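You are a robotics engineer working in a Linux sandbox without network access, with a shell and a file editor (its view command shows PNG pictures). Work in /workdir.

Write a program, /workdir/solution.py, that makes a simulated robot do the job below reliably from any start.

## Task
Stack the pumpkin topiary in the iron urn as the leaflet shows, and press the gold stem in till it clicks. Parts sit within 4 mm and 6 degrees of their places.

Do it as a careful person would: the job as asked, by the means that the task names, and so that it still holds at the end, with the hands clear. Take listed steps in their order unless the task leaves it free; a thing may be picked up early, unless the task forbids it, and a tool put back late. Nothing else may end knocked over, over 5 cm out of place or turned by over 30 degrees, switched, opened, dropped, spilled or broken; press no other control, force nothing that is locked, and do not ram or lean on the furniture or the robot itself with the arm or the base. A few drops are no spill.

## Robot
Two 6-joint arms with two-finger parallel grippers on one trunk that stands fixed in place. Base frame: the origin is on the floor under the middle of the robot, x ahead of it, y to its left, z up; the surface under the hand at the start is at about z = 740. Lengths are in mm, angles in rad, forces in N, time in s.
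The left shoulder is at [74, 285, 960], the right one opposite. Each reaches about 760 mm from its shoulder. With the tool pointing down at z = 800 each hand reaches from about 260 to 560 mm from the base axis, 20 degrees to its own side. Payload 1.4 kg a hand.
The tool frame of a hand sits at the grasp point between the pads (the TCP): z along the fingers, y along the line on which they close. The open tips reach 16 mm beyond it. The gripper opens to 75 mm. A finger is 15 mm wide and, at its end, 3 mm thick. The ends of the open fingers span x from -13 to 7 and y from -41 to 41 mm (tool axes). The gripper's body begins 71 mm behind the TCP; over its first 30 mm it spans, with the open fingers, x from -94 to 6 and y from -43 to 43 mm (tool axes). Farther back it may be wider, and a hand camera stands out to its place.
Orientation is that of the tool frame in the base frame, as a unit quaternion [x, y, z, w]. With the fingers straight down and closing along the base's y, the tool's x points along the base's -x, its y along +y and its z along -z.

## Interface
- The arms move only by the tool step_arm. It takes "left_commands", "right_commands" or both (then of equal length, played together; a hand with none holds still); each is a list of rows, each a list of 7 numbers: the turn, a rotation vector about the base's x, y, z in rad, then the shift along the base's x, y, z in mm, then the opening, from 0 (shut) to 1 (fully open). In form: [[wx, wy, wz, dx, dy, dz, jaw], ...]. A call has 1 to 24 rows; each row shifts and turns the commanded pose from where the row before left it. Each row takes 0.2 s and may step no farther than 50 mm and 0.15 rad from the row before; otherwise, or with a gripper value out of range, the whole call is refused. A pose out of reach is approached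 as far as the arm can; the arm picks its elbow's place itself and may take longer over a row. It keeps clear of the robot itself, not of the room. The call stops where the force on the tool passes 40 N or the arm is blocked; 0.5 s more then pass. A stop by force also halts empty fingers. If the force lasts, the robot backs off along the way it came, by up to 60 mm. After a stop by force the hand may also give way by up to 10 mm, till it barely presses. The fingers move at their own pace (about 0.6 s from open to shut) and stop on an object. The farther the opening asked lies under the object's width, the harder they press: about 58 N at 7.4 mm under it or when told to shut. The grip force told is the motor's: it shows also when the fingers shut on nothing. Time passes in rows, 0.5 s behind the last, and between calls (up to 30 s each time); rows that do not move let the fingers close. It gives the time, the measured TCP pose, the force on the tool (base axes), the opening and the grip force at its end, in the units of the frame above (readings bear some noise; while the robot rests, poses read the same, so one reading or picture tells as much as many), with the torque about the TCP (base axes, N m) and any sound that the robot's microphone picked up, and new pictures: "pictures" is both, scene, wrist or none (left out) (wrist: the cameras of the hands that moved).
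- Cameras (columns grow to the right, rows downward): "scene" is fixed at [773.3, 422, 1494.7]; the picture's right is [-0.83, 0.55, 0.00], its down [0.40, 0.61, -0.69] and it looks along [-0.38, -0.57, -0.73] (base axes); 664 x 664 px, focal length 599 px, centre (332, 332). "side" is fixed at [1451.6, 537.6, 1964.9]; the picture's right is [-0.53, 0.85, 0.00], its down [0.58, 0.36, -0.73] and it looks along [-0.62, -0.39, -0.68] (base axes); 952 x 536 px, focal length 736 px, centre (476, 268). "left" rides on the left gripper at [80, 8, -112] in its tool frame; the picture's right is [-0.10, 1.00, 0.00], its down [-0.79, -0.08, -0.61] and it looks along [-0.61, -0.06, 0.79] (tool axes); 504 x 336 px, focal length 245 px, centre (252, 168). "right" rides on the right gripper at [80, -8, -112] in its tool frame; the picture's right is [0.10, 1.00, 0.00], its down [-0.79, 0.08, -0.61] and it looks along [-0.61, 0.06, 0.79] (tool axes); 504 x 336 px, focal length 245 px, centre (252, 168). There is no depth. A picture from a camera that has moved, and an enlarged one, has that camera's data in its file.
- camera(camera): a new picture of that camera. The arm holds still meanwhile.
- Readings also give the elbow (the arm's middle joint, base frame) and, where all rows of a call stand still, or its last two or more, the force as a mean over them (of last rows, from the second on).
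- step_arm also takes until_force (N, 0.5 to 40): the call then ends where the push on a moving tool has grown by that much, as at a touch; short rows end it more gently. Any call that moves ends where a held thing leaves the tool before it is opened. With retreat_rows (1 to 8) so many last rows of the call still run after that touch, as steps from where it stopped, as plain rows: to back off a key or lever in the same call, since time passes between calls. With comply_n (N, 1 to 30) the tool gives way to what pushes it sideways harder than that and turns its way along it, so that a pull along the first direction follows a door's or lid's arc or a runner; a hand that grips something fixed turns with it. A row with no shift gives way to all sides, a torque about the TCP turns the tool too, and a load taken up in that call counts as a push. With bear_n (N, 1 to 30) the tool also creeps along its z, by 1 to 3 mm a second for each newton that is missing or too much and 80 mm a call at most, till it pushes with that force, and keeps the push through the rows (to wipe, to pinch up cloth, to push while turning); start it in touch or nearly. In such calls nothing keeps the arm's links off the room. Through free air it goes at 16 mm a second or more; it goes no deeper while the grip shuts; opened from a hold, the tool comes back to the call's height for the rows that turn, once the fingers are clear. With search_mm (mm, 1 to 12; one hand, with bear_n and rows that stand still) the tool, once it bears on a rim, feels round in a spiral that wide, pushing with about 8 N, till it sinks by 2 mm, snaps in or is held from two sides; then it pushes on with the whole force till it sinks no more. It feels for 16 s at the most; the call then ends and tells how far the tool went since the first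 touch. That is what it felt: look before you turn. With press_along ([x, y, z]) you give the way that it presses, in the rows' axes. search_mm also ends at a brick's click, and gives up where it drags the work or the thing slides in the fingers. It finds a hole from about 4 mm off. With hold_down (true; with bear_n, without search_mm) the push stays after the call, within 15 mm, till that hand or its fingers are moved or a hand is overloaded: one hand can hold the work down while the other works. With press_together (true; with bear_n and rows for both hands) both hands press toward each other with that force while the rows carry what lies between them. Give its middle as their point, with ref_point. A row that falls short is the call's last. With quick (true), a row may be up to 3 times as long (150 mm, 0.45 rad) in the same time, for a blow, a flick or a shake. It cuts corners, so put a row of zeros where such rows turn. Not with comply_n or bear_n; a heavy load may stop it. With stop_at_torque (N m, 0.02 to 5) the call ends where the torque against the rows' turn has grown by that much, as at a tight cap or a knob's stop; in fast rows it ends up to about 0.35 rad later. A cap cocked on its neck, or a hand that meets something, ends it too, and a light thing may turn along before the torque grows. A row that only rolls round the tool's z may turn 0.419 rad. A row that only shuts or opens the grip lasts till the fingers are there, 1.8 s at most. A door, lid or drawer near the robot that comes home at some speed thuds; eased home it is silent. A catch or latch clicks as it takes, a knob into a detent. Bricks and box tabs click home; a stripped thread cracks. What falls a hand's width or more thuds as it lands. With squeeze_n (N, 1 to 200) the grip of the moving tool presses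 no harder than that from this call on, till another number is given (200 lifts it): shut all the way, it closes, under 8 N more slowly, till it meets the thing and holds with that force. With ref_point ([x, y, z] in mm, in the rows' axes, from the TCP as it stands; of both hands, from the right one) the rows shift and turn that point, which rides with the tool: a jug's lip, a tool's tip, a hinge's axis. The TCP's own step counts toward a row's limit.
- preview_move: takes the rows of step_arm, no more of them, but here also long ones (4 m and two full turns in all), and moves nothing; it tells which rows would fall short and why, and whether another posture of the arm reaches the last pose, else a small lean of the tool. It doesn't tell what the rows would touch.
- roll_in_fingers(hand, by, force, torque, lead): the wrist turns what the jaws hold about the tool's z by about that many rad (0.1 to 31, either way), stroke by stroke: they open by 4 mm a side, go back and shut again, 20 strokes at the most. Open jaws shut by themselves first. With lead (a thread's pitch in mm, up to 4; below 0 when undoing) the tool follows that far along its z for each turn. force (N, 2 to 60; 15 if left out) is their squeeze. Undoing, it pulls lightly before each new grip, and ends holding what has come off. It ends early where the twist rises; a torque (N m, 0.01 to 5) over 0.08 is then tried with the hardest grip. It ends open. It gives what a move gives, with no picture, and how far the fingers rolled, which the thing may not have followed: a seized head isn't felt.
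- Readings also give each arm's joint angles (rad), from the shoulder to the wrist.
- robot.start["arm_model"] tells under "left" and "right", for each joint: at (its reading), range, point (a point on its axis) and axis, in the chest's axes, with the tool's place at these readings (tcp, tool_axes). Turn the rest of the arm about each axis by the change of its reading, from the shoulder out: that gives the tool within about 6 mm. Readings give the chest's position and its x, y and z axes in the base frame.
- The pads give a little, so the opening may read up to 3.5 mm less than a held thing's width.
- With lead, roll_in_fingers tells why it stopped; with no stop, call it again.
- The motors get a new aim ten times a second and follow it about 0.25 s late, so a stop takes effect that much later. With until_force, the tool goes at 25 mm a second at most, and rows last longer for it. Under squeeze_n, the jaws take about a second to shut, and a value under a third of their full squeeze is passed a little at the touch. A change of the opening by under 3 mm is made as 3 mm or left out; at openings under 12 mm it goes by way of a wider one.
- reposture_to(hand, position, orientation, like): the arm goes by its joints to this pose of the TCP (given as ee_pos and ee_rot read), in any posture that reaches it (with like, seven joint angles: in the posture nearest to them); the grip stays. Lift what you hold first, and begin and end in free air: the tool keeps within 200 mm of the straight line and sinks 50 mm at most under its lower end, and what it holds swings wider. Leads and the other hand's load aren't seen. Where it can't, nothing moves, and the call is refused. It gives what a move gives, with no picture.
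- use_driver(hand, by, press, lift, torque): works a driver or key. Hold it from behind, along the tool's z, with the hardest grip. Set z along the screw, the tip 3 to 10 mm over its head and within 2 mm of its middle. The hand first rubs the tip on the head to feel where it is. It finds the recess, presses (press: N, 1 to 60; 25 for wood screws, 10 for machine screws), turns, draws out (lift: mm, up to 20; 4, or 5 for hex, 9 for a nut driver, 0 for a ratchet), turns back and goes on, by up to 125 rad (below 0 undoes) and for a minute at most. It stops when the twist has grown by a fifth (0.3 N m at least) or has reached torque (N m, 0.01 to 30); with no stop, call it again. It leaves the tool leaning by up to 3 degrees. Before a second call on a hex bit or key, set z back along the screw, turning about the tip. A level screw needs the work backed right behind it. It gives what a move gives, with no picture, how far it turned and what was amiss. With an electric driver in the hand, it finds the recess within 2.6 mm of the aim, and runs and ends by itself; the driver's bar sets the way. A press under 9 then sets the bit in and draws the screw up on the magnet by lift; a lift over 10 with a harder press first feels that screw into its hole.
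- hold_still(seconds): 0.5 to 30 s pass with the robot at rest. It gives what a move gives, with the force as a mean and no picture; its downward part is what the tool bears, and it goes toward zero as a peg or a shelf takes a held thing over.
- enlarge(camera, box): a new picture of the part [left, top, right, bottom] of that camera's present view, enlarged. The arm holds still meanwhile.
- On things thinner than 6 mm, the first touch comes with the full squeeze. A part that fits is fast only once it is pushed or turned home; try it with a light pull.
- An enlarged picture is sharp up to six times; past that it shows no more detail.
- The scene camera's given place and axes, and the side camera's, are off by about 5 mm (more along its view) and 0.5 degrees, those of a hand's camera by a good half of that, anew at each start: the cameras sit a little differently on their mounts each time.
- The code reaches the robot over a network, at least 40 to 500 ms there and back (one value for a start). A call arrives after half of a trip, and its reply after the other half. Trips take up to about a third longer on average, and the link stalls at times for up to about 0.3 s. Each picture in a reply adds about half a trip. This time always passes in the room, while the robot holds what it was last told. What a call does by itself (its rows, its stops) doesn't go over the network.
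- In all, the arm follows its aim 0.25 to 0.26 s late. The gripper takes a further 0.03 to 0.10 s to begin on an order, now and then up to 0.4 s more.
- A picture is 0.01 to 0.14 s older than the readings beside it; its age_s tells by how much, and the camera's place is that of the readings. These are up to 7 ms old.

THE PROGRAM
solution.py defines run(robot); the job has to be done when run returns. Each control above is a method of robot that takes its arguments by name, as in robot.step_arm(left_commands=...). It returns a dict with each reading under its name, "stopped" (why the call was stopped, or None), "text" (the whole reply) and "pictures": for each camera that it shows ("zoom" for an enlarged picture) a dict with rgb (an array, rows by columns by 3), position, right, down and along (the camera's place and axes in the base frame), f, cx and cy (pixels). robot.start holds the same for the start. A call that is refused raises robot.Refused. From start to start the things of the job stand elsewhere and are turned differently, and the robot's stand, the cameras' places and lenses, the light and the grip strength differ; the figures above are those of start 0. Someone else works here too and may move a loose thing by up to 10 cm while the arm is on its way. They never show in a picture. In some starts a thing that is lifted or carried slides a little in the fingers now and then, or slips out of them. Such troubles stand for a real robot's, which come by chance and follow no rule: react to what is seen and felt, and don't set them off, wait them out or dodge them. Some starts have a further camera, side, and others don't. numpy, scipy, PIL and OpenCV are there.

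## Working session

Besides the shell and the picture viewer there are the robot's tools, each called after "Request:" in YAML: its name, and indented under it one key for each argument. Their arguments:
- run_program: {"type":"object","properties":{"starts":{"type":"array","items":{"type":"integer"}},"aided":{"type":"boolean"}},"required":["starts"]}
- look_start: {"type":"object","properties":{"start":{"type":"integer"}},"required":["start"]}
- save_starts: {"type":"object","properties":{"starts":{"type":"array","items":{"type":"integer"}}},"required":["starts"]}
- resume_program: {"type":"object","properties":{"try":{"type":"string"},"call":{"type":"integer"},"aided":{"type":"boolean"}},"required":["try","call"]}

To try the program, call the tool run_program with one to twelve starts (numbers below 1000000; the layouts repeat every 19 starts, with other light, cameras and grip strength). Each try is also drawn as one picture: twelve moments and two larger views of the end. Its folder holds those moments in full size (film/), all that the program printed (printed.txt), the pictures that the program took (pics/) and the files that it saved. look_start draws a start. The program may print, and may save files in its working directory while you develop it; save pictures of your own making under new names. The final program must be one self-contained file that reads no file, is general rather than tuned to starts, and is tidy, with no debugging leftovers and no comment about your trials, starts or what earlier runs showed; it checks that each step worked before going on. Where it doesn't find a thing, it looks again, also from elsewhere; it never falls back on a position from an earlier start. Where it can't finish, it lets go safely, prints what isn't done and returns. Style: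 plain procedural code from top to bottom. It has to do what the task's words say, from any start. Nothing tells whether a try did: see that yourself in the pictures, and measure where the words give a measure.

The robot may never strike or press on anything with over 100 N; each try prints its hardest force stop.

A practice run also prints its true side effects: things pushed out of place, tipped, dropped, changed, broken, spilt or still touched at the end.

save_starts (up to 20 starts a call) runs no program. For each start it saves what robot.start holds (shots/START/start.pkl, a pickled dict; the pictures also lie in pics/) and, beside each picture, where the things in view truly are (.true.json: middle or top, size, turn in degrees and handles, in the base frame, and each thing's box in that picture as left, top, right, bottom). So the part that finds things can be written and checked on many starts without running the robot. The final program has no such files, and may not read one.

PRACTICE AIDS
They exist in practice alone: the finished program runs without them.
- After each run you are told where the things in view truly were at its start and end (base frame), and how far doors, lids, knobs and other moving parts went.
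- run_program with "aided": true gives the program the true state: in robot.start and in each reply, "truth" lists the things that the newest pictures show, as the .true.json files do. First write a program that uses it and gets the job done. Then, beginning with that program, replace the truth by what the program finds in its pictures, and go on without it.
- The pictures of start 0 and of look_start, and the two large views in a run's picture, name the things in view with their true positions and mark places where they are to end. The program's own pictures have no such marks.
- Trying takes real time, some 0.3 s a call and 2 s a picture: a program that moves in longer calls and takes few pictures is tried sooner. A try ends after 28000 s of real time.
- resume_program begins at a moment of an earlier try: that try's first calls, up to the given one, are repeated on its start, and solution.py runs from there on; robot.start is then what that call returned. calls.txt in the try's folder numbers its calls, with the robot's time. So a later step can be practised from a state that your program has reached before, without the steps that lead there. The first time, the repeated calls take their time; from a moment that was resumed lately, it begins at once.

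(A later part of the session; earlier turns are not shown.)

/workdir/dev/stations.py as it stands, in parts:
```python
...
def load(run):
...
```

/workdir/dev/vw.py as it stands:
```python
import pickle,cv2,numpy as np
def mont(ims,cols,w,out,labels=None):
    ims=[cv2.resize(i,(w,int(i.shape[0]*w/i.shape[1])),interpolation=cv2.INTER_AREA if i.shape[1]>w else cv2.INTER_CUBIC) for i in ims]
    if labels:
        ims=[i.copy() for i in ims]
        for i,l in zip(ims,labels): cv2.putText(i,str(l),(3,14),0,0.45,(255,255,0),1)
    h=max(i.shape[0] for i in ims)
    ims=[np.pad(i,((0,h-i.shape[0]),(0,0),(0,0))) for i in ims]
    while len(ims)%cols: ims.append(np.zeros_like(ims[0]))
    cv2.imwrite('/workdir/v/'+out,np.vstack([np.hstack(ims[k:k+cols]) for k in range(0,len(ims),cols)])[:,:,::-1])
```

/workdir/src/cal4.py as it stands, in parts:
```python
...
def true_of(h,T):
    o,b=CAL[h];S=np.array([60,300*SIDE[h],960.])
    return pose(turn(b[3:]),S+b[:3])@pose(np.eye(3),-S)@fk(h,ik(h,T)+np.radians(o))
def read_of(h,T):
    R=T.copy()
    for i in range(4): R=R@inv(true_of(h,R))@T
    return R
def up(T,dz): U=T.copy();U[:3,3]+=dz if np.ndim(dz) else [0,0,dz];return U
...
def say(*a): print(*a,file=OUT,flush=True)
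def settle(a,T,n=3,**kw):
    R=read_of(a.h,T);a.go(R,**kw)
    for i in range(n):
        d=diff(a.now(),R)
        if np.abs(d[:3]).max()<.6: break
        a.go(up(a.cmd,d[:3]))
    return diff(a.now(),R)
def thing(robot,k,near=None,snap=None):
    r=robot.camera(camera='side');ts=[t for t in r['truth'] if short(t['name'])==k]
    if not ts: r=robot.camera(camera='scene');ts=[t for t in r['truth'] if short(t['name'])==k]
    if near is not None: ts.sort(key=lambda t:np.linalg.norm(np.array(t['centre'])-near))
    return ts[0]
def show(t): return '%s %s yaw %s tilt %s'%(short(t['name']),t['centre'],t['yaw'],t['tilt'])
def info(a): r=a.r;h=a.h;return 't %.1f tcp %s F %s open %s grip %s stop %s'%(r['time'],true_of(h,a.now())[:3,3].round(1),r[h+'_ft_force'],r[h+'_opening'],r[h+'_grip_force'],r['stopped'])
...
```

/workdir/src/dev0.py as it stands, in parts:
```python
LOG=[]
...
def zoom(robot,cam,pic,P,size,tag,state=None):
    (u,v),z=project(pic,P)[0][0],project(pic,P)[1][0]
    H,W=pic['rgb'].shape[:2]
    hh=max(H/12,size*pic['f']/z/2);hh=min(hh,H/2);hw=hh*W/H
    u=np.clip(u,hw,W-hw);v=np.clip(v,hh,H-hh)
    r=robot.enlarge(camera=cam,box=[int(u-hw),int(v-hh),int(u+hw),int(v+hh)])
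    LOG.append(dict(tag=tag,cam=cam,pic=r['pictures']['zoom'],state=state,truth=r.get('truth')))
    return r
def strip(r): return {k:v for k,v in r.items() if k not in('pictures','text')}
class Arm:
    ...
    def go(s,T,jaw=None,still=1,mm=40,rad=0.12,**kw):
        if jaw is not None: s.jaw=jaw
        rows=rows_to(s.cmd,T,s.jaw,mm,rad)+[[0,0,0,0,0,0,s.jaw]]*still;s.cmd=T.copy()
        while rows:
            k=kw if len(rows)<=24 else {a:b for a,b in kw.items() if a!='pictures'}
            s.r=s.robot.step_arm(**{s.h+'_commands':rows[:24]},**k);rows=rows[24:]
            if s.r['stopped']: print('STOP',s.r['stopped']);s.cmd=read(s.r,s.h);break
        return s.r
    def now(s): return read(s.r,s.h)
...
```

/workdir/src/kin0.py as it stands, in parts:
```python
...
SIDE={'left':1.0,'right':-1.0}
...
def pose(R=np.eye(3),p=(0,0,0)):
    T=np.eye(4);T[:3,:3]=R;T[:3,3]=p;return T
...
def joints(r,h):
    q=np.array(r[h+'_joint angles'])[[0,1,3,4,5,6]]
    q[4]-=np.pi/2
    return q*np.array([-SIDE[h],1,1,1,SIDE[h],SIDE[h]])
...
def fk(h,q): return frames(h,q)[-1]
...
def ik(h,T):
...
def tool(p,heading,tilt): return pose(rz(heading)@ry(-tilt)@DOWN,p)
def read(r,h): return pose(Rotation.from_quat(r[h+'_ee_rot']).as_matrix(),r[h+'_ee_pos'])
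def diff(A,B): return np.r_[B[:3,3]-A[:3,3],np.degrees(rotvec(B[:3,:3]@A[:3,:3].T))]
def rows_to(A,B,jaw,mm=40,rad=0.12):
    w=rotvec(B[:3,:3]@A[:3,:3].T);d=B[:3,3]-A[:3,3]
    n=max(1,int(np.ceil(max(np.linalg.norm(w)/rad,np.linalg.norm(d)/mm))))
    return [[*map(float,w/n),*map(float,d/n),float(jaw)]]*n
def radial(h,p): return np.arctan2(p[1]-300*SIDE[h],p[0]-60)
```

Request:
run_program:
  starts: [4]
  aided: true

```text
start 4: the program crashed; ended at 269 s after 322 calls; force stops 0; side effects: tp pumpkin1 is still touched; picture: runs/007_start4/film.png
truly, at the start (base frame, mm): iron topiary urn middle [317.0, 115.0, 789.0], turned 155.0 degrees; dowel middle [333.0, -25.0, 769.0], turned -81.0 degrees; red leaf collar middle [354.0, 313.0, 747.0], turned 44.0 degrees; large orange stacking pumpkin middle [482.0, -148.0, 766.0], turned -75.0 degrees; dowel middle [342.0, -80.0, 769.0], turned -81.0 degrees; yellow leaf collar middle [538.0, 411.0, 747.0], turned -66.0 degrees; medium white stacking pumpkin middle [549.0, 104.0, 763.0], turned -57.0 degrees; dowel middle [350.0, -134.0, 769.0], turned -81.0 degrees; brown leaf collar middle [532.0, 256.0, 747.0], turned -49.0 degrees; small green stacking pumpkin middle [287.0, -214.0, 760.0], turned 114.0 degrees; gold stem middle [609.0, -50.0, 748.0], turned 20.0 degrees; stem rest middle [410.0, -230.0, 748.0], turned -90.0 degrees; dowel holder middle [342.0, -80.0, 751.0], turned -81.0 degrees
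truly, at the end (base frame, mm): iron topiary urn middle [317.0, 115.0, 789.0], turned 155.0 degrees; dowel middle [318.0, 116.0, 910.0], turned -64.0 degrees; red leaf collar middle [317.0, 115.0, 845.0], turned 6.0 degrees; large orange stacking pumpkin middle [318.0, 116.0, 878.0], turned -37.0 degrees; yellow leaf collar middle [318.0, 117.0, 911.0], turned -113.0 degrees; medium white stacking pumpkin middle [547.0, 90.0, 790.0], turned -55.0 degrees; dowel middle [351.0, -136.0, 769.0], turned -81.0 degrees; brown leaf collar middle [532.0, 256.0, 747.0], turned -49.0 degrees; small green stacking pumpkin middle [287.0, -214.0, 760.0], turned 114.0 degrees; gold stem middle [609.0, -50.0, 748.0], turned 20.0 degrees; topiary leaflet middle [759.0, 200.0, 873.0], turned -89.0 degrees; dowel holder middle [342.0, -82.0, 751.0], turned -81.0 degrees; stem rest middle [410.0, -230.0, 748.0], turned -90.0 degrees
Traceback (most recent call last):
  File "solution.py", line 129, in run
    U=up(G,40);U[2,3]=p[2]+40;a.go(read_of(h,U));a.go(read_of(h,up(Pp,40)));e=settle(a,Pp,mm=10)
                                   ~~~~~~~^^^^^
  File "solution.py", line 82, in read_of
    for i in range(4): R=R@inv(true_of(h,R))@T
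                               ~~~~~~~^^^^^
  File "solution.py", line 79, in true_of
    return pose(turn(b[3:]),S+b[:3])@pose(np.eye(3),-S)@fk(h,ik(h,T)+np.radians(o))
                                                             ~~~~~~~^~~~~~~~~~~~~~
TypeError: unsupported operand type(s) for +: 'NoneType' and 'float'
```

```bash
cd /workdir; cat $(ls -d runs/* | tail -1)/out.txt | cut -c1-190 | head -70
```

```text
dowel at grasp [ 0.33 -0.48 -0.14 -0.45  0.42 -0.19] t 13.0 tcp [341.7 -79.5 785.1] F [0.1, 0.4, 0.8] open 38.1 grip 0.0 stop None
  shut t 16.6 tcp [340.7 -80.7 783.3] F [-0.3, -0.1, 0.3] open 8.7 grip 35.6 stop None dowel [343.0, -80.0, 770.0] yaw -88.0 tilt 0
  lifted t 18.6 tcp [341.2 -80.5 821.9] F [0.2, -0.1, -1.2] open 8.7 grip 35.8 stop None dowel [343.0, -81.0, 808.0] yaw -86.0 tilt 1
  over [-0.17  0.35 -0.03 -0.25  0.24  0.3 ] t 25.6 tcp [317.2 114.6 884.6] F [0.3, 0.9, 0.0] open 8.7 grip 35.5 stop None dowel [320.0, 113.0, 871.0] yaw -66.0 tilt 1
  over [ 0.42  0.46  1.28 -0.2   0.08 -0.1 ] t 30.1 tcp [313.6 116.5 883.2] F [0.1, 1.1, 0.7] open 8.7 grip 35.3 stop None dowel [316.0, 115.0, 870.0] yaw -66.0 tilt 1
    down 879.8 t 31.9 tcp [313.4 116.  880. ] F [1.0, 0.2, 0.0] open 8.7 grip 35.0 stop None dowel [315.0, 115.0, 867.0] yaw -66.0 tilt 1 []
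    down 875.8 t 33.1 tcp [312.7 116.1 875.5] F [-1.2, -2.0, 0.2] open 8.7 grip 35.6 stop None dowel [315.0, 114.0, 863.0] yaw -66.0 tilt 1 []
    down 871.8 t 34.5 tcp [313.4 116.4 873.2] F [-0.3, -0.8, 0.2] open 8.7 grip 35.8 stop None dowel [315.0, 115.0, 860.0] yaw -66.0 tilt 1 []
    down 867.8 t 35.7 tcp [314.  116.7 871.9] F [0.8, -0.2, 1.7] open 8.7 grip 35.8 stop None dowel [316.0, 115.0, 859.0] yaw -66.0 tilt 1 []
    down 863.8 t 37.0 tcp [314.3 115.9 865.1] F [-1.2, -2.6, 0.3] open 8.7 grip 36.3 stop None dowel [316.0, 115.0, 852.0] yaw -66.0 tilt 1 []
    down 859.8 t 38.2 tcp [313.8 115.8 860.8] F [-0.2, 0.5, 0.5] open 8.7 grip 35.7 stop None dowel [316.0, 115.0, 848.0] yaw -66.0 tilt 1 []
    down 855.8 t 39.4 tcp [314.3 116.2 857.6] F [0.7, 0.9, 0.7] open 8.7 grip 35.8 stop None dowel [316.0, 115.0, 844.0] yaw -66.0 tilt 1 []
    down 851.8 t 40.6 tcp [314.3 116.4 856.7] F [0.7, 0.1, 2.3] open 8.7 grip 35.3 stop None dowel [316.0, 115.0, 843.0] yaw -66.0 tilt 1 []
    down 847.8 t 41.9 tcp [314.4 116.4 856.6] F [-0.5, -0.3, 5.2] open 8.7 grip 36.0 stop None dowel [316.0, 115.0, 843.0] yaw -66.0 tilt 0 []
    down 843.8 t 43.1 tcp [314.  116.5 856. ] F [-0.4, -1.3, 7.3] open 8.7 grip 35.9 stop None dowel [317.0, 115.0, 843.0] yaw -66.0 tilt 0 []
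  end dowel [317.0, 115.0, 843.0] yaw -66.0 tilt 0 urn [317.0, 115.0, 789.0] yaw 155.0 tilt 0
red at grasp [-3.4  -0.58 -0.9   2.1  -2.88 -7.34] t 61.3 tcp [357.  313.5 761.3] F [0.6, -0.4, 5.2] open 75.0 grip 0.0 stop None
  shut t 65.6 tcp [354.  318.8 760.3] F [-0.3, -0.4, 2.9] open 33.3 grip 29.4 stop None red [354.0, 318.0, 747.0] yaw 43.0 tilt 1
  lifted t 67.8 tcp [354.8 295.4 798.3] F [0.1, 1.2, -1.5] open 33.3 grip 29.1 stop None red [353.0, 296.0, 785.0] yaw 43.0 tilt 2
  over [ 0.28 -0.17 -0.5  -2.28 -4.79 -7.79] t 77.2 tcp [316.3 115.4 895.4] F [-1.0, -1.1, -0.8] open 33.3 grip 28.7 stop None red [314.0, 116.0, 882.0] yaw 5.0 tilt 2
  over [-0.43 -0.18  0.19 -2.37 -4.8  -7.94] t 81.6 tcp [320.  114.4 894.7] F [-0.3, 0.5, 0.4] open 33.3 grip 28.5 stop None red [318.0, 115.0, 881.0] yaw 5.0 tilt 2
    down 891.2 t 83.4 tcp [319.3 114.6 892. ] F [0.5, -0.5, 0.2] open 33.3 grip 29.0 stop None red [317.0, 116.0, 879.0] yaw 5.0 tilt 2 []
    down 887.2 t 84.6 tcp [319.4 114.9 889.4] F [-1.6, 0.1, -0.2] open 33.3 grip 29.6 stop None red [318.0, 115.0, 876.0] yaw 5.0 tilt 2 []
    down 883.2 t 85.8 tcp [319.7 114.6 885.2] F [-0.2, 0.4, 0.6] open 33.3 grip 28.7 stop None red [318.0, 115.0, 872.0] yaw 5.0 tilt 2 []
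    down 879.2 t 87.1 tcp [319.5 115.1 881.1] F [0.2, -0.3, 0.3] open 33.3 grip 28.9 stop None red [318.0, 115.0, 868.0] yaw 5.0 tilt 2 []
    down 875.2 t 88.3 tcp [319.8 114.6 877.6] F [0.0, 0.0, 0.9] open 33.3 grip 28.9 stop None red [318.0, 115.0, 865.0] yaw 5.0 tilt 2 []
    down 871.2 t 89.5 tcp [319.1 115.1 873.4] F [-0.5, -0.6, -0.1] open 33.3 grip 29.0 stop None red [317.0, 116.0, 860.0] yaw 5.0 tilt 2 []
    down 867.2 t 90.8 tcp [319.5 114.5 869. ] F [0.0, -0.5, 0.3] open 33.3 grip 28.9 stop None red [318.0, 115.0, 856.0] yaw 5.0 tilt 2 []
    down 863.2 t 92.0 tcp [319.3 115.  865.5] F [0.4, 0.3, 1.2] open 33.3 grip 28.5 stop None red [318.0, 115.0, 852.0] yaw 5.0 tilt 2 []
    down 859.2 t 93.3 tcp [319.5 115.  861.4] F [0.3, 0.0, 0.2] open 33.3 grip 29.2 stop None red [318.0, 115.0, 848.0] yaw 5.0 tilt 2 []
    down 855.2 t 94.5 tcp [319.6 115.  858.6] F [0.0, -0.6, 0.6] open 33.3 grip 28.9 stop None red [318.0, 115.0, 845.0] yaw 5.0 tilt 2 []
    down 851.2 t 95.7 tcp [320.  114.6 858.3] F [-2.4, 0.3, 5.5] open 33.3 grip 29.1 stop None red [318.0, 115.0, 845.0] yaw 5.0 tilt 2 []
    down 847.2 t 96.9 tcp [320.1 114.4 857.9] F [-2.1, 0.8, 10.0] open 33.3 grip 28.5 stop None red [318.0, 115.0, 845.0] yaw 5.0 tilt 1 []
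  end red [317.0, 115.0, 845.0] yaw 7.0 tilt 0 urn [317.0, 115.0, 789.0] yaw 155.0 tilt 0
orange at grasp [-0.19  0.35  0.23  0.06  0.21 -0.36] t 112.1 tcp [ 482.2 -148.3  769.8] F [0.5, -0.9, 0.3] open 75.0 grip 0.0 stop None
  shut t 115.1 tcp [ 481.2 -148.4  768.7] F [-0.3, -0.8, 0.9] open 63.8 grip 28.5 stop None orange [483.0, -149.0, 766.0] yaw -75.0 tilt 0
  lifted t 117.1 tcp [ 477.5 -150.4  803.4] F [-0.5, 0.1, -1.5] open 63.8 grip 28.6 stop None orange [478.0, -151.0, 801.0] yaw -75.0 tilt 1
  over [-0.64 -0.47 -0.18  0.22  0.08  0.37] t 126.8 tcp [317.6 115.5 907.7] F [-0.7, -1.6, -1.5] open 63.8 grip 29.0 stop None orange [319.0, 114.0, 905.0] yaw -37.0 tilt 0
  over [ 0.06 -0.16 -1.87  0.34 -0.06  0.09] t 131.2 tcp [315.  116.2 909.4] F [0.0, -0.4, 0.7] open 63.8 grip 28.9 stop None orange [317.0, 114.0, 907.0] yaw -36.0 tilt 1
    down 908.7 t 133.0 tcp [314.7 116.1 907.4] F [0.1, -0.7, 0.2] open 63.8 grip 29.0 stop None orange [317.0, 114.0, 905.0] yaw -36.0 tilt 1 []
    down 904.7 t 134.2 tcp [315.1 116.7 904.2] F [0.6, 0.2, 0.3] open 63.8 grip 28.7 stop None orange [317.0, 115.0, 902.0] yaw -36.0 tilt 0 []
    down 900.7 t 135.5 tcp [314.8 116.2 900. ] F [-0.5, -0.1, 0.4] open 63.8 grip 29.0 stop None orange [316.0, 114.0, 898.0] yaw -36.0 tilt 0 []
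    down 896.7 t 136.7 tcp [314.9 116.4 895.4] F [-0.2, -0.3, -0.6] open 63.8 grip 29.2 stop None orange [317.0, 115.0, 893.0] yaw -36.0 tilt 0 []
    down 892.7 t 137.9 tcp [315.1 116.7 892.1] F [-0.3, -0.7, -0.3] open 63.8 grip 29.2 stop None orange [317.0, 115.0, 890.0] yaw -36.0 tilt 0 []
    down 888.7 t 139.2 tcp [315.1 116.5 887. ] F [-0.3, 0.0, 0.0] open 63.8 grip 28.5 stop None orange [317.0, 115.0, 885.0] yaw -36.0 tilt 0 []
    down 884.7 t 140.4 tcp [315.2 116.3 883.2] F [0.3, -1.1, 0.2] open 63.8 grip 28.6 stop None orange [317.0, 115.0, 881.0] yaw -36.0 tilt 1 []
    down 880.7 t 141.7 tcp [315.6 117.2 880.5] F [0.6, 0.6, 0.4] open 63.8 grip 28.6 stop None orange [317.0, 116.0, 878.0] yaw -36.0 tilt 0 []
    down 876.7 t 142.9 tcp [315.6 117.8 880.2] F [-0.2, -0.3, 4.3] open 63.8 grip 28.8 stop None orange [317.0, 116.0, 878.0] yaw -36.0 tilt 0 []
    down 872.7 t 144.1 tcp [316.3 118.3 880.3] F [-0.1, 1.1, 5.0] open 63.8 grip 28.9 stop None orange [318.0, 117.0, 878.0] yaw -36.0 tilt 1 []
    down 868.7 t 145.3 tcp [316.6 118.8 880. ] F [0.8, -0.3, 6.8] open 63.8 grip 28.9 stop None orange [318.0, 117.0, 878.0] yaw -37.0 tilt 1 []
  end orange [317.0, 115.0, 878.0] yaw -37.0 tilt 0 urn [317.0, 115.0, 789.0] yaw 155.0 tilt 0
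dowel at grasp [ 0.31  0.26  0.58 -0.21  0.04 -0.14] t 160.5 tcp [333.7 -26.3 784.4] F [0.0, -0.5, 0.9] open 36.7 grip 0.0 stop None
  shut t 164.3 tcp [333.2 -26.3 783.4] F [0.4, -0.8, 0.3] open 8.7 grip 35.4 stop None dowel [335.0, -27.0, 770.0] yaw -82.0 tilt 1
  lifted t 166.3 tcp [332.5 -26.8 823.6] F [0.8, 1.2, -1.3] open 8.7 grip 35.0 stop None dowel [334.0, -28.0, 810.0] yaw -82.0 tilt 1
  over [ 0.02 -0.04 -0.53 -0.04  0.02 -0.09] t 174.3 tcp [317.  115.1 949. ] F [1.0, 0.2, 0.7] open 8.7 grip 35.4 stop None dowel [318.0, 112.0, 935.0] yaw -66.0 tilt 0
  over [ 0.63  0.03  1.29 -0.15 -0.03 -0.12] t 178.6 tcp [315.4 117.9 947.2] F [0.2, -1.4, 0.0] open 8.7 grip 34.9 stop None dowel [316.0, 114.0, 933.0] yaw -66.0 tilt 0
    down 943.3 t 180.4 tcp [315.7 118.1 944.5] F [1.2, -0.2, 0.1] open 8.7 grip 35.7 stop None dowel [316.0, 115.0, 931.0] yaw -66.0 tilt 0 []
    down 939.3 t 181.7 tcp [315.8 118.  941.4] F [0.8, 1.1, -0.1] open 8.7 grip 35.3 stop None dowel [316.0, 115.0, 928.0] yaw -66.0 tilt 0 []
    down 935.3 t 182.9 tcp [315.9 118.4 937. ] F [-0.2, 0.4, 0.9] open 8.7 grip 34.6 stop None dowel [317.0, 115.0, 923.0] yaw -66.0 tilt 0 []
    down 931.3 t 184.1 tcp [315.9 118.1 932.7] F [0.6, 0.6, 0.5] open 8.7 grip 35.4 stop None dowel [316.0, 115.0, 919.0] yaw -66.0 tilt 0 []
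    down 927.3 t 185.3 tcp [316.  118.1 929.8] F [-0.4, 0.2, 0.5] open 8.7 grip 34.8 stop None dowel [316.0, 115.0, 916.0] yaw -66.0 tilt 0 []
    down 923.3 t 186.6 tcp [316.1 117.8 925.1] F [-0.3, -0.6, -0.2] open 8.7 grip 35.7 stop None dowel [316.0, 115.0, 912.0] yaw -66.0 tilt 0 []
    down 919.3 t 187.8 tcp [315.9 118.4 923. ] F [0.0, -0.2, 2.0] open 8.7 grip 35.2 stop None dowel [317.0, 116.0, 909.0] yaw -66.0 tilt 1 []
    down 915.3 t 189.0 tcp [316.4 119.7 922.9] F [0.8, 0.8, 5.6] open 8.7 grip 35.4 stop None dowel [317.0, 117.0, 910.0] yaw -66.0 tilt 1 []
    down 911.3 t 190.2 tcp [317.4 120.7 923.1] F [0.8, 1.3, 4.6] open 8.7 grip 35.4 stop None dowel [318.0, 118.0, 910.0] yaw -66.0 tilt 1 []
    down 907.3 t 191.4 tcp [317.3 120.9 922.7] F [0.0, 0.2, 6.8] open 8.7 grip 35.2 stop None dowel [318.0, 118.0, 910.0] yaw -66.0 tilt 1 []
  end dowel [317.0, 116.0, 909.0] yaw -65.0 tilt 0 urn [317.0, 115.0, 789.0] yaw 155.0 tilt 0
yellow at grasp [-1.12 -2.29 -1.01  2.53 -3.51 -7.64] t 209.9 tcp [538.8 413.1 761.4] F [0.7, 0.1, 3.6] open 75.0 grip 0.0 stop None
  shut t 213.9 tcp [538.2 416.1 760.4] F [-0.9, -0.7, 2.2] open 33.9 grip 27.8 stop None yellow [537.0, 415.0, 747.0] yaw -67.0 tilt 0
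  lifted t 216.2 tcp [539.  392.7 795.1] F [-1.1, 0.2, 0.4] open 33.9 grip 28.1 stop None yellow [537.0, 393.0, 781.0] yaw -67.0 tilt 2
```

```bash
cd /workdir; python3 - <<'E'
import sys;sys.path.insert(0,'dev')
from vw import *
exec(open('src/kin0.py').read())
print(ik('left',tool([280,400,1000],-1.2,0.8)),ik('right',tool([300,-230,1000],1.1,0.8)))
L=pickle.load(open('runs/007_start4/log.pkl','rb'))
ls=[l for l in L if l['tag'].endswith('over')]
ims=[l['pic']['rgb'] if l['cam']!='scene' else l['pic']['rgb'][:443] for l in ls]
ims+=[l['pic']['rgb'] for l in L if l['tag']=='full' and l['what'].endswith('over')][:2]
mont(ims,4,480,'a.png')
E
```

```text
None [-0.05 -0.39  2.16  0.97  0.71  0.99]
```

View /workdir/v/a.png

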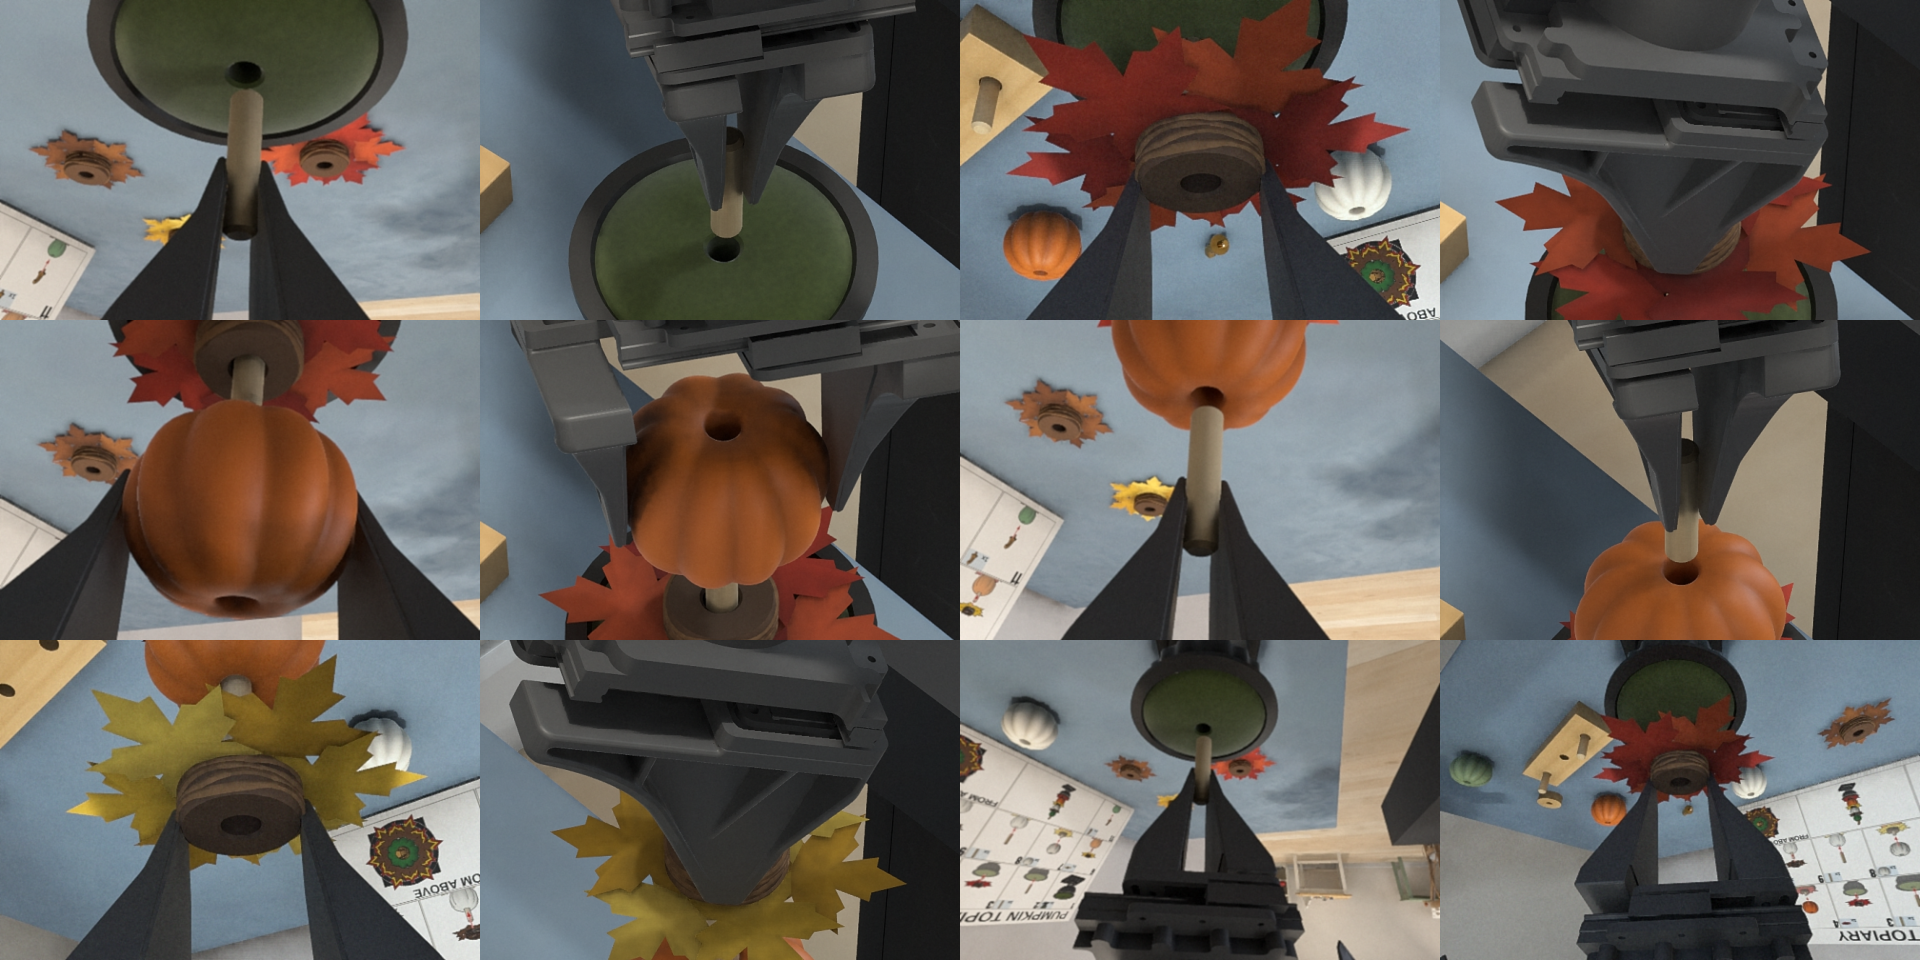

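```bash
cd /workdir; cat > exp/e4.py <<'E'
def jgo(a,T,**kw):
    q0=ik(a.h,a.cmd);q1=ik(a.h,T);n=int(np.abs(q1-q0).max()/.06)+1;rows=[]
    for i in range(1,n+1):
        U=fk(a.h,q0+(q1-q0)*i/n);rows+=rows_to(a.cmd,U,a.jaw,48,.145);a.cmd=U
    while rows:
        a.r=a.robot.step_arm(**{a.h+'_commands':rows[:24]});rows=rows[24:]
        if a.r['stopped']: say('STOP',a.r['stopped'])
    return a.go(T,**kw)
def run(robot):
    A={h:Arm(robot,h) for h in SIDE}
    sc=robot.start['pictures']['scene'];a=A['left']
    p=np.array([470,400,1060.]);v=p-sc['position'];v/=np.linalg.norm(v)
    z=np.array([1,-.2,0.]);z-=v*(z@v);z/=np.linalg.norm(z)
    for name,R in [('side',np.c_[np.cross(v,z),v,z]),('side2',np.c_[np.cross(-v,z),-v,z]),('back',np.c_[v,np.cross(z,v),z])]:
        T=pose(R,p)
        if ik('left',T) is None: say('no',name);continue
        jgo(a,read_of('left',T))
        for jaw in (1,0.13):
            a.go(a.cmd,jaw,still=4)
            st=dict(strip(a.r),true=true_of('left',a.now()))
            zoom(robot,'scene',sc,p-z*45,170,name,st)
            if jaw==1: zoom(robot,'scene',sc,p-z*170,480,name,st)
    a.jaw=1
    home={'right':tool([290,-230,1000],0.6,0.5),'left':tool([290,330,1000],-0.2,0.5)}
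    for h in SIDE: jgo(A[h],home[h])
    urn=np.array([317,115,838.])
    steps=[('dowel','right',[342,-80,769],8,47,838,19),('red','left',None,-2,14,866.5,28.5),('orange','right',None,22,52,866.5,14.5),('dowel','right',[333,-25,769],8,47,904,19),('yellow','left',None,-2,14,932.5,28.5),('white','left',None,19,46,932.5,14.5),('dowel','right',[350,-134,769],8,47,964,19),('brown','left',None,-2,14,992.5,28.5),('green','right',None,16,40,992.5,14.5)]
    for k,h,near,below,H,tip,depth in steps:
        a=A[h];t=thing(robot,k,near);tilt=0.5 if k!='green' else .6
        c=np.array([*t['centre'][:2],t['foot_top_z'][1]-below])
        if below<0: c[2]=740+4.5+16*np.cos(tilt)+7*np.sin(tilt)
        G=tool(c,radial(h,c),tilt)
        a.jaw=1 if k!='dowel' else .5;jgo(a,read_of(h,up(G,110)))
        settle(a,up(G,25),0);e=settle(a,G,mm=10)
        say(k,'at grasp',e,info(a));a.go(a.cmd,0,still=8,squeeze_n=40)
        a.go(read_of(h,up(G,40)),mm=10)
        grip=c[2]-t['foot_top_z'][0]
        p=np.array([*urn[:2],tip+grip+6]);Pp=tool(p,radial(h,p),tilt)
        a.go(read_of(h,up(G,110)))
        m=np.array([300,-150 if h=='right' else 330,p[2]+30]);jgo(a,tool(m,radial(h,m),tilt))
        jgo(a,read_of(h,up(Pp,25)));e=settle(a,Pp,mm=10)
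        t=thing(robot,k,p)
        d=urn-t['centre'];d[2]=0;Pp=up(Pp,d);e=settle(a,Pp);say('  over',e,info(a),show(t))
        a.go(up(a.cmd,-depth-6-7),mm=3);say('    down',diff(a.cmd,a.now()),info(a),a.r[h+'_ft_torque'],joints(a.r,h)-ik(h,a.cmd))
        a.go(up(a.cmd,6));a.go(a.cmd,min(1,(a.r[h+'_opening']+20)/75),still=4);a.go(a.cmd@pose(np.eye(3),[0,0,-40]),mm=10)
        t=thing(robot,k,p);say('  end',show(t))
        jgo(a,tool(m,radial(h,m),tilt));jgo(a,home[h])
        pickle.dump(LOG,open('log.pkl','wb'))
E
cat src/kin0.py src/dev0.py src/cal4.py exp/e4.py > solution.py
```

```text
(no output)
```

Request:
run_program:
  starts: [4]
  aided: true

```text
start 4: the program crashed; ended at 464 s after 298 calls; force stops 0; side effects: none; picture: runs/008_start4/film.png
truly, at the start (base frame, mm): iron topiary urn middle [317.0, 115.0, 789.0], turned 155.0 degrees; dowel middle [333.0, -25.0, 769.0], turned -81.0 degrees; red leaf collar middle [354.0, 313.0, 747.0], turned 44.0 degrees; large orange stacking pumpkin middle [482.0, -148.0, 766.0], turned -75.0 degrees; dowel middle [342.0, -80.0, 769.0], turned -81.0 degrees; yellow leaf collar middle [538.0, 411.0, 747.0], turned -66.0 degrees; medium white stacking pumpkin middle [549.0, 104.0, 763.0], turned -57.0 degrees; dowel middle [350.0, -134.0, 769.0], turned -81.0 degrees; brown leaf collar middle [532.0, 256.0, 747.0], turned -49.0 degrees; small green stacking pumpkin middle [287.0, -214.0, 760.0], turned 114.0 degrees; gold stem middle [609.0, -50.0, 748.0], turned 20.0 degrees; stem rest middle [410.0, -230.0, 748.0], turned -90.0 degrees; dowel holder middle [342.0, -80.0, 751.0], turned -81.0 degrees
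truly, at the end (base frame, mm): iron topiary urn middle [317.0, 115.0, 789.0], turned 155.0 degrees; dowel middle [317.0, 116.0, 910.0], turned -72.0 degrees; red leaf collar middle [318.0, 114.0, 845.0], turned 5.0 degrees; large orange stacking pumpkin middle [318.0, 115.0, 878.0], turned -37.0 degrees; dowel middle [317.0, 115.0, 844.0], turned -58.0 degrees; yellow leaf collar middle [317.0, 115.0, 911.0], turned -113.0 degrees; medium white stacking pumpkin middle [316.0, 116.0, 941.0], turned -70.0 degrees; dowel middle [316.0, 116.0, 969.0], turned -43.0 degrees; brown leaf collar middle [317.0, 115.0, 971.0], turned -78.0 degrees; small green stacking pumpkin middle [287.0, -214.0, 760.0], turned 114.0 degrees; gold stem middle [609.0, -50.0, 748.0], turned 20.0 degrees; dowel holder middle [341.0, -83.0, 751.0], turned -81.0 degrees; stem rest middle [410.0, -230.0, 748.0], turned -90.0 degrees
Traceback (most recent call last):
  File "solution.py", line 144, in run
    d=urn-t['centre'];d[2]=0;Pp=up(Pp,d);e=settle(a,Pp);say('  over',e,info(a),show(t))
                                           ~~~~~~^^^^^^
  File "solution.py", line 88, in settle
    R=read_of(a.h,T);a.go(R,**kw)
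  File "solution.py", line 82, in read_of
    for i in range(4): R=R@inv(true_of(h,R))@T
                               ~~~~~~~^^^^^
  File "solution.py", line 79, in true_of
    return pose(turn(b[3:]),S+b[:3])@pose(np.eye(3),-S)@fk(h,ik(h,T)+np.radians(o))
                                                             ~~~~~~~^~~~~~~~~~~~~~
TypeError: unsupported operand type(s) for +: 'NoneType' and 'float'
```

```bash
cd /workdir; R=$(ls -d runs/* | tail -1); grep -v -e over -e grasp $R/out.txt | cut -c1-220 | head -70; tail -2 $R/calls.txt
```

```text
    down [ 1.8   3.1  23.36  1.05 -0.81 -0.17] t 81.4 tcp [317.3 120.7 872. ] F [-1.6, -1.5, 8.2] open 8.7 grip 40.1 stop None [-0.16, 0.04, -0.01] [-0.   -0.03 -0.03  0.04 -0.   -0.  ]
  end dowel [317.0, 115.0, 843.0] yaw -65.0 tilt 0
    down [ 0.46  0.08  3.85 -0.37 -0.17  0.06] t 128.4 tcp [316.8 113.  858.5] F [-1.4, 0.6, 4.6] open 33.9 grip 34.5 stop None [0.0, 0.06, -0.02] [ 0.   -0.01 -0.    0.01 -0.   -0.  ]
  end red [317.0, 114.0, 845.0] yaw 6.0 tilt 0
    down [-0.13 -0.32  5.55  0.11 -0.15  0.13] t 177.5 tcp [315.9 120.4 881.7] F [0.4, 0.2, 2.1] open 63.6 grip 34.4 stop None [-0.07, 0.07, 0.0] [ 0.   -0.01 -0.01  0.01  0.    0.  ]
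  end orange [317.0, 116.0, 878.0] yaw -37.0 tilt 0
    down [ 0.78  1.41  7.62  0.25 -0.54 -0.21] t 225.8 tcp [316.2 118.7 923. ] F [0.1, -0.2, 3.1] open 8.7 grip 42.0 stop None [-0.04, 0.03, -0.02] [ 0.   -0.01 -0.02  0.02 -0.01 -0.  ]
  end dowel [317.0, 116.0, 909.0] yaw -69.0 tilt 0
    down [-0.23  0.49  3.75 -0.13 -0.12  0.1 ] t 276.8 tcp [317.9 114.8 924.5] F [-1.2, 0.6, 2.4] open 33.3 grip 34.8 stop None [0.01, 0.06, 0.02] [ 0.   -0.01 -0.01  0.01  0.    0.  ]
  end yellow [318.0, 114.0, 911.0] yaw -114.0 tilt 0
    down [-0.59  0.71  1.73  0.2   0.04 -0.06] t 328.4 tcp [316.4 115.  942.3] F [0.4, 1.0, 1.7] open 53.2 grip 34.6 stop None [0.06, 0.02, 0.0] [-0.   -0.   -0.01  0.01  0.   -0.  ]
  end white [316.0, 116.0, 941.0] yaw -70.0 tilt 0
    down [ 2.24  2.13  8.1   0.9  -0.68  0.21] t 373.5 tcp [317.2 122.3 983. ] F [0.7, 0.4, 2.8] open 8.7 grip 44.0 stop None [-0.05, 0.05, -0.02] [-0.   -0.01 -0.02  0.   -0.    0.  ]
  end dowel [316.0, 116.0, 969.0] yaw -48.0 tilt 0
    down [ 1.98 -1.6   2.61 -0.32 -0.41  0.11] t 423.4 tcp [321.1 113.  984.1] F [1.1, -0.9, 4.5] open 33.9 grip 35.1 stop None [0.01, 0.05, -0.01] [-0.    0.   -0.01 -0.    0.    0.  ]
  end brown [317.0, 115.0, 971.0] yaw -78.0 tilt 0
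297 464.0 s step_arm
298 464.1 s camera
```

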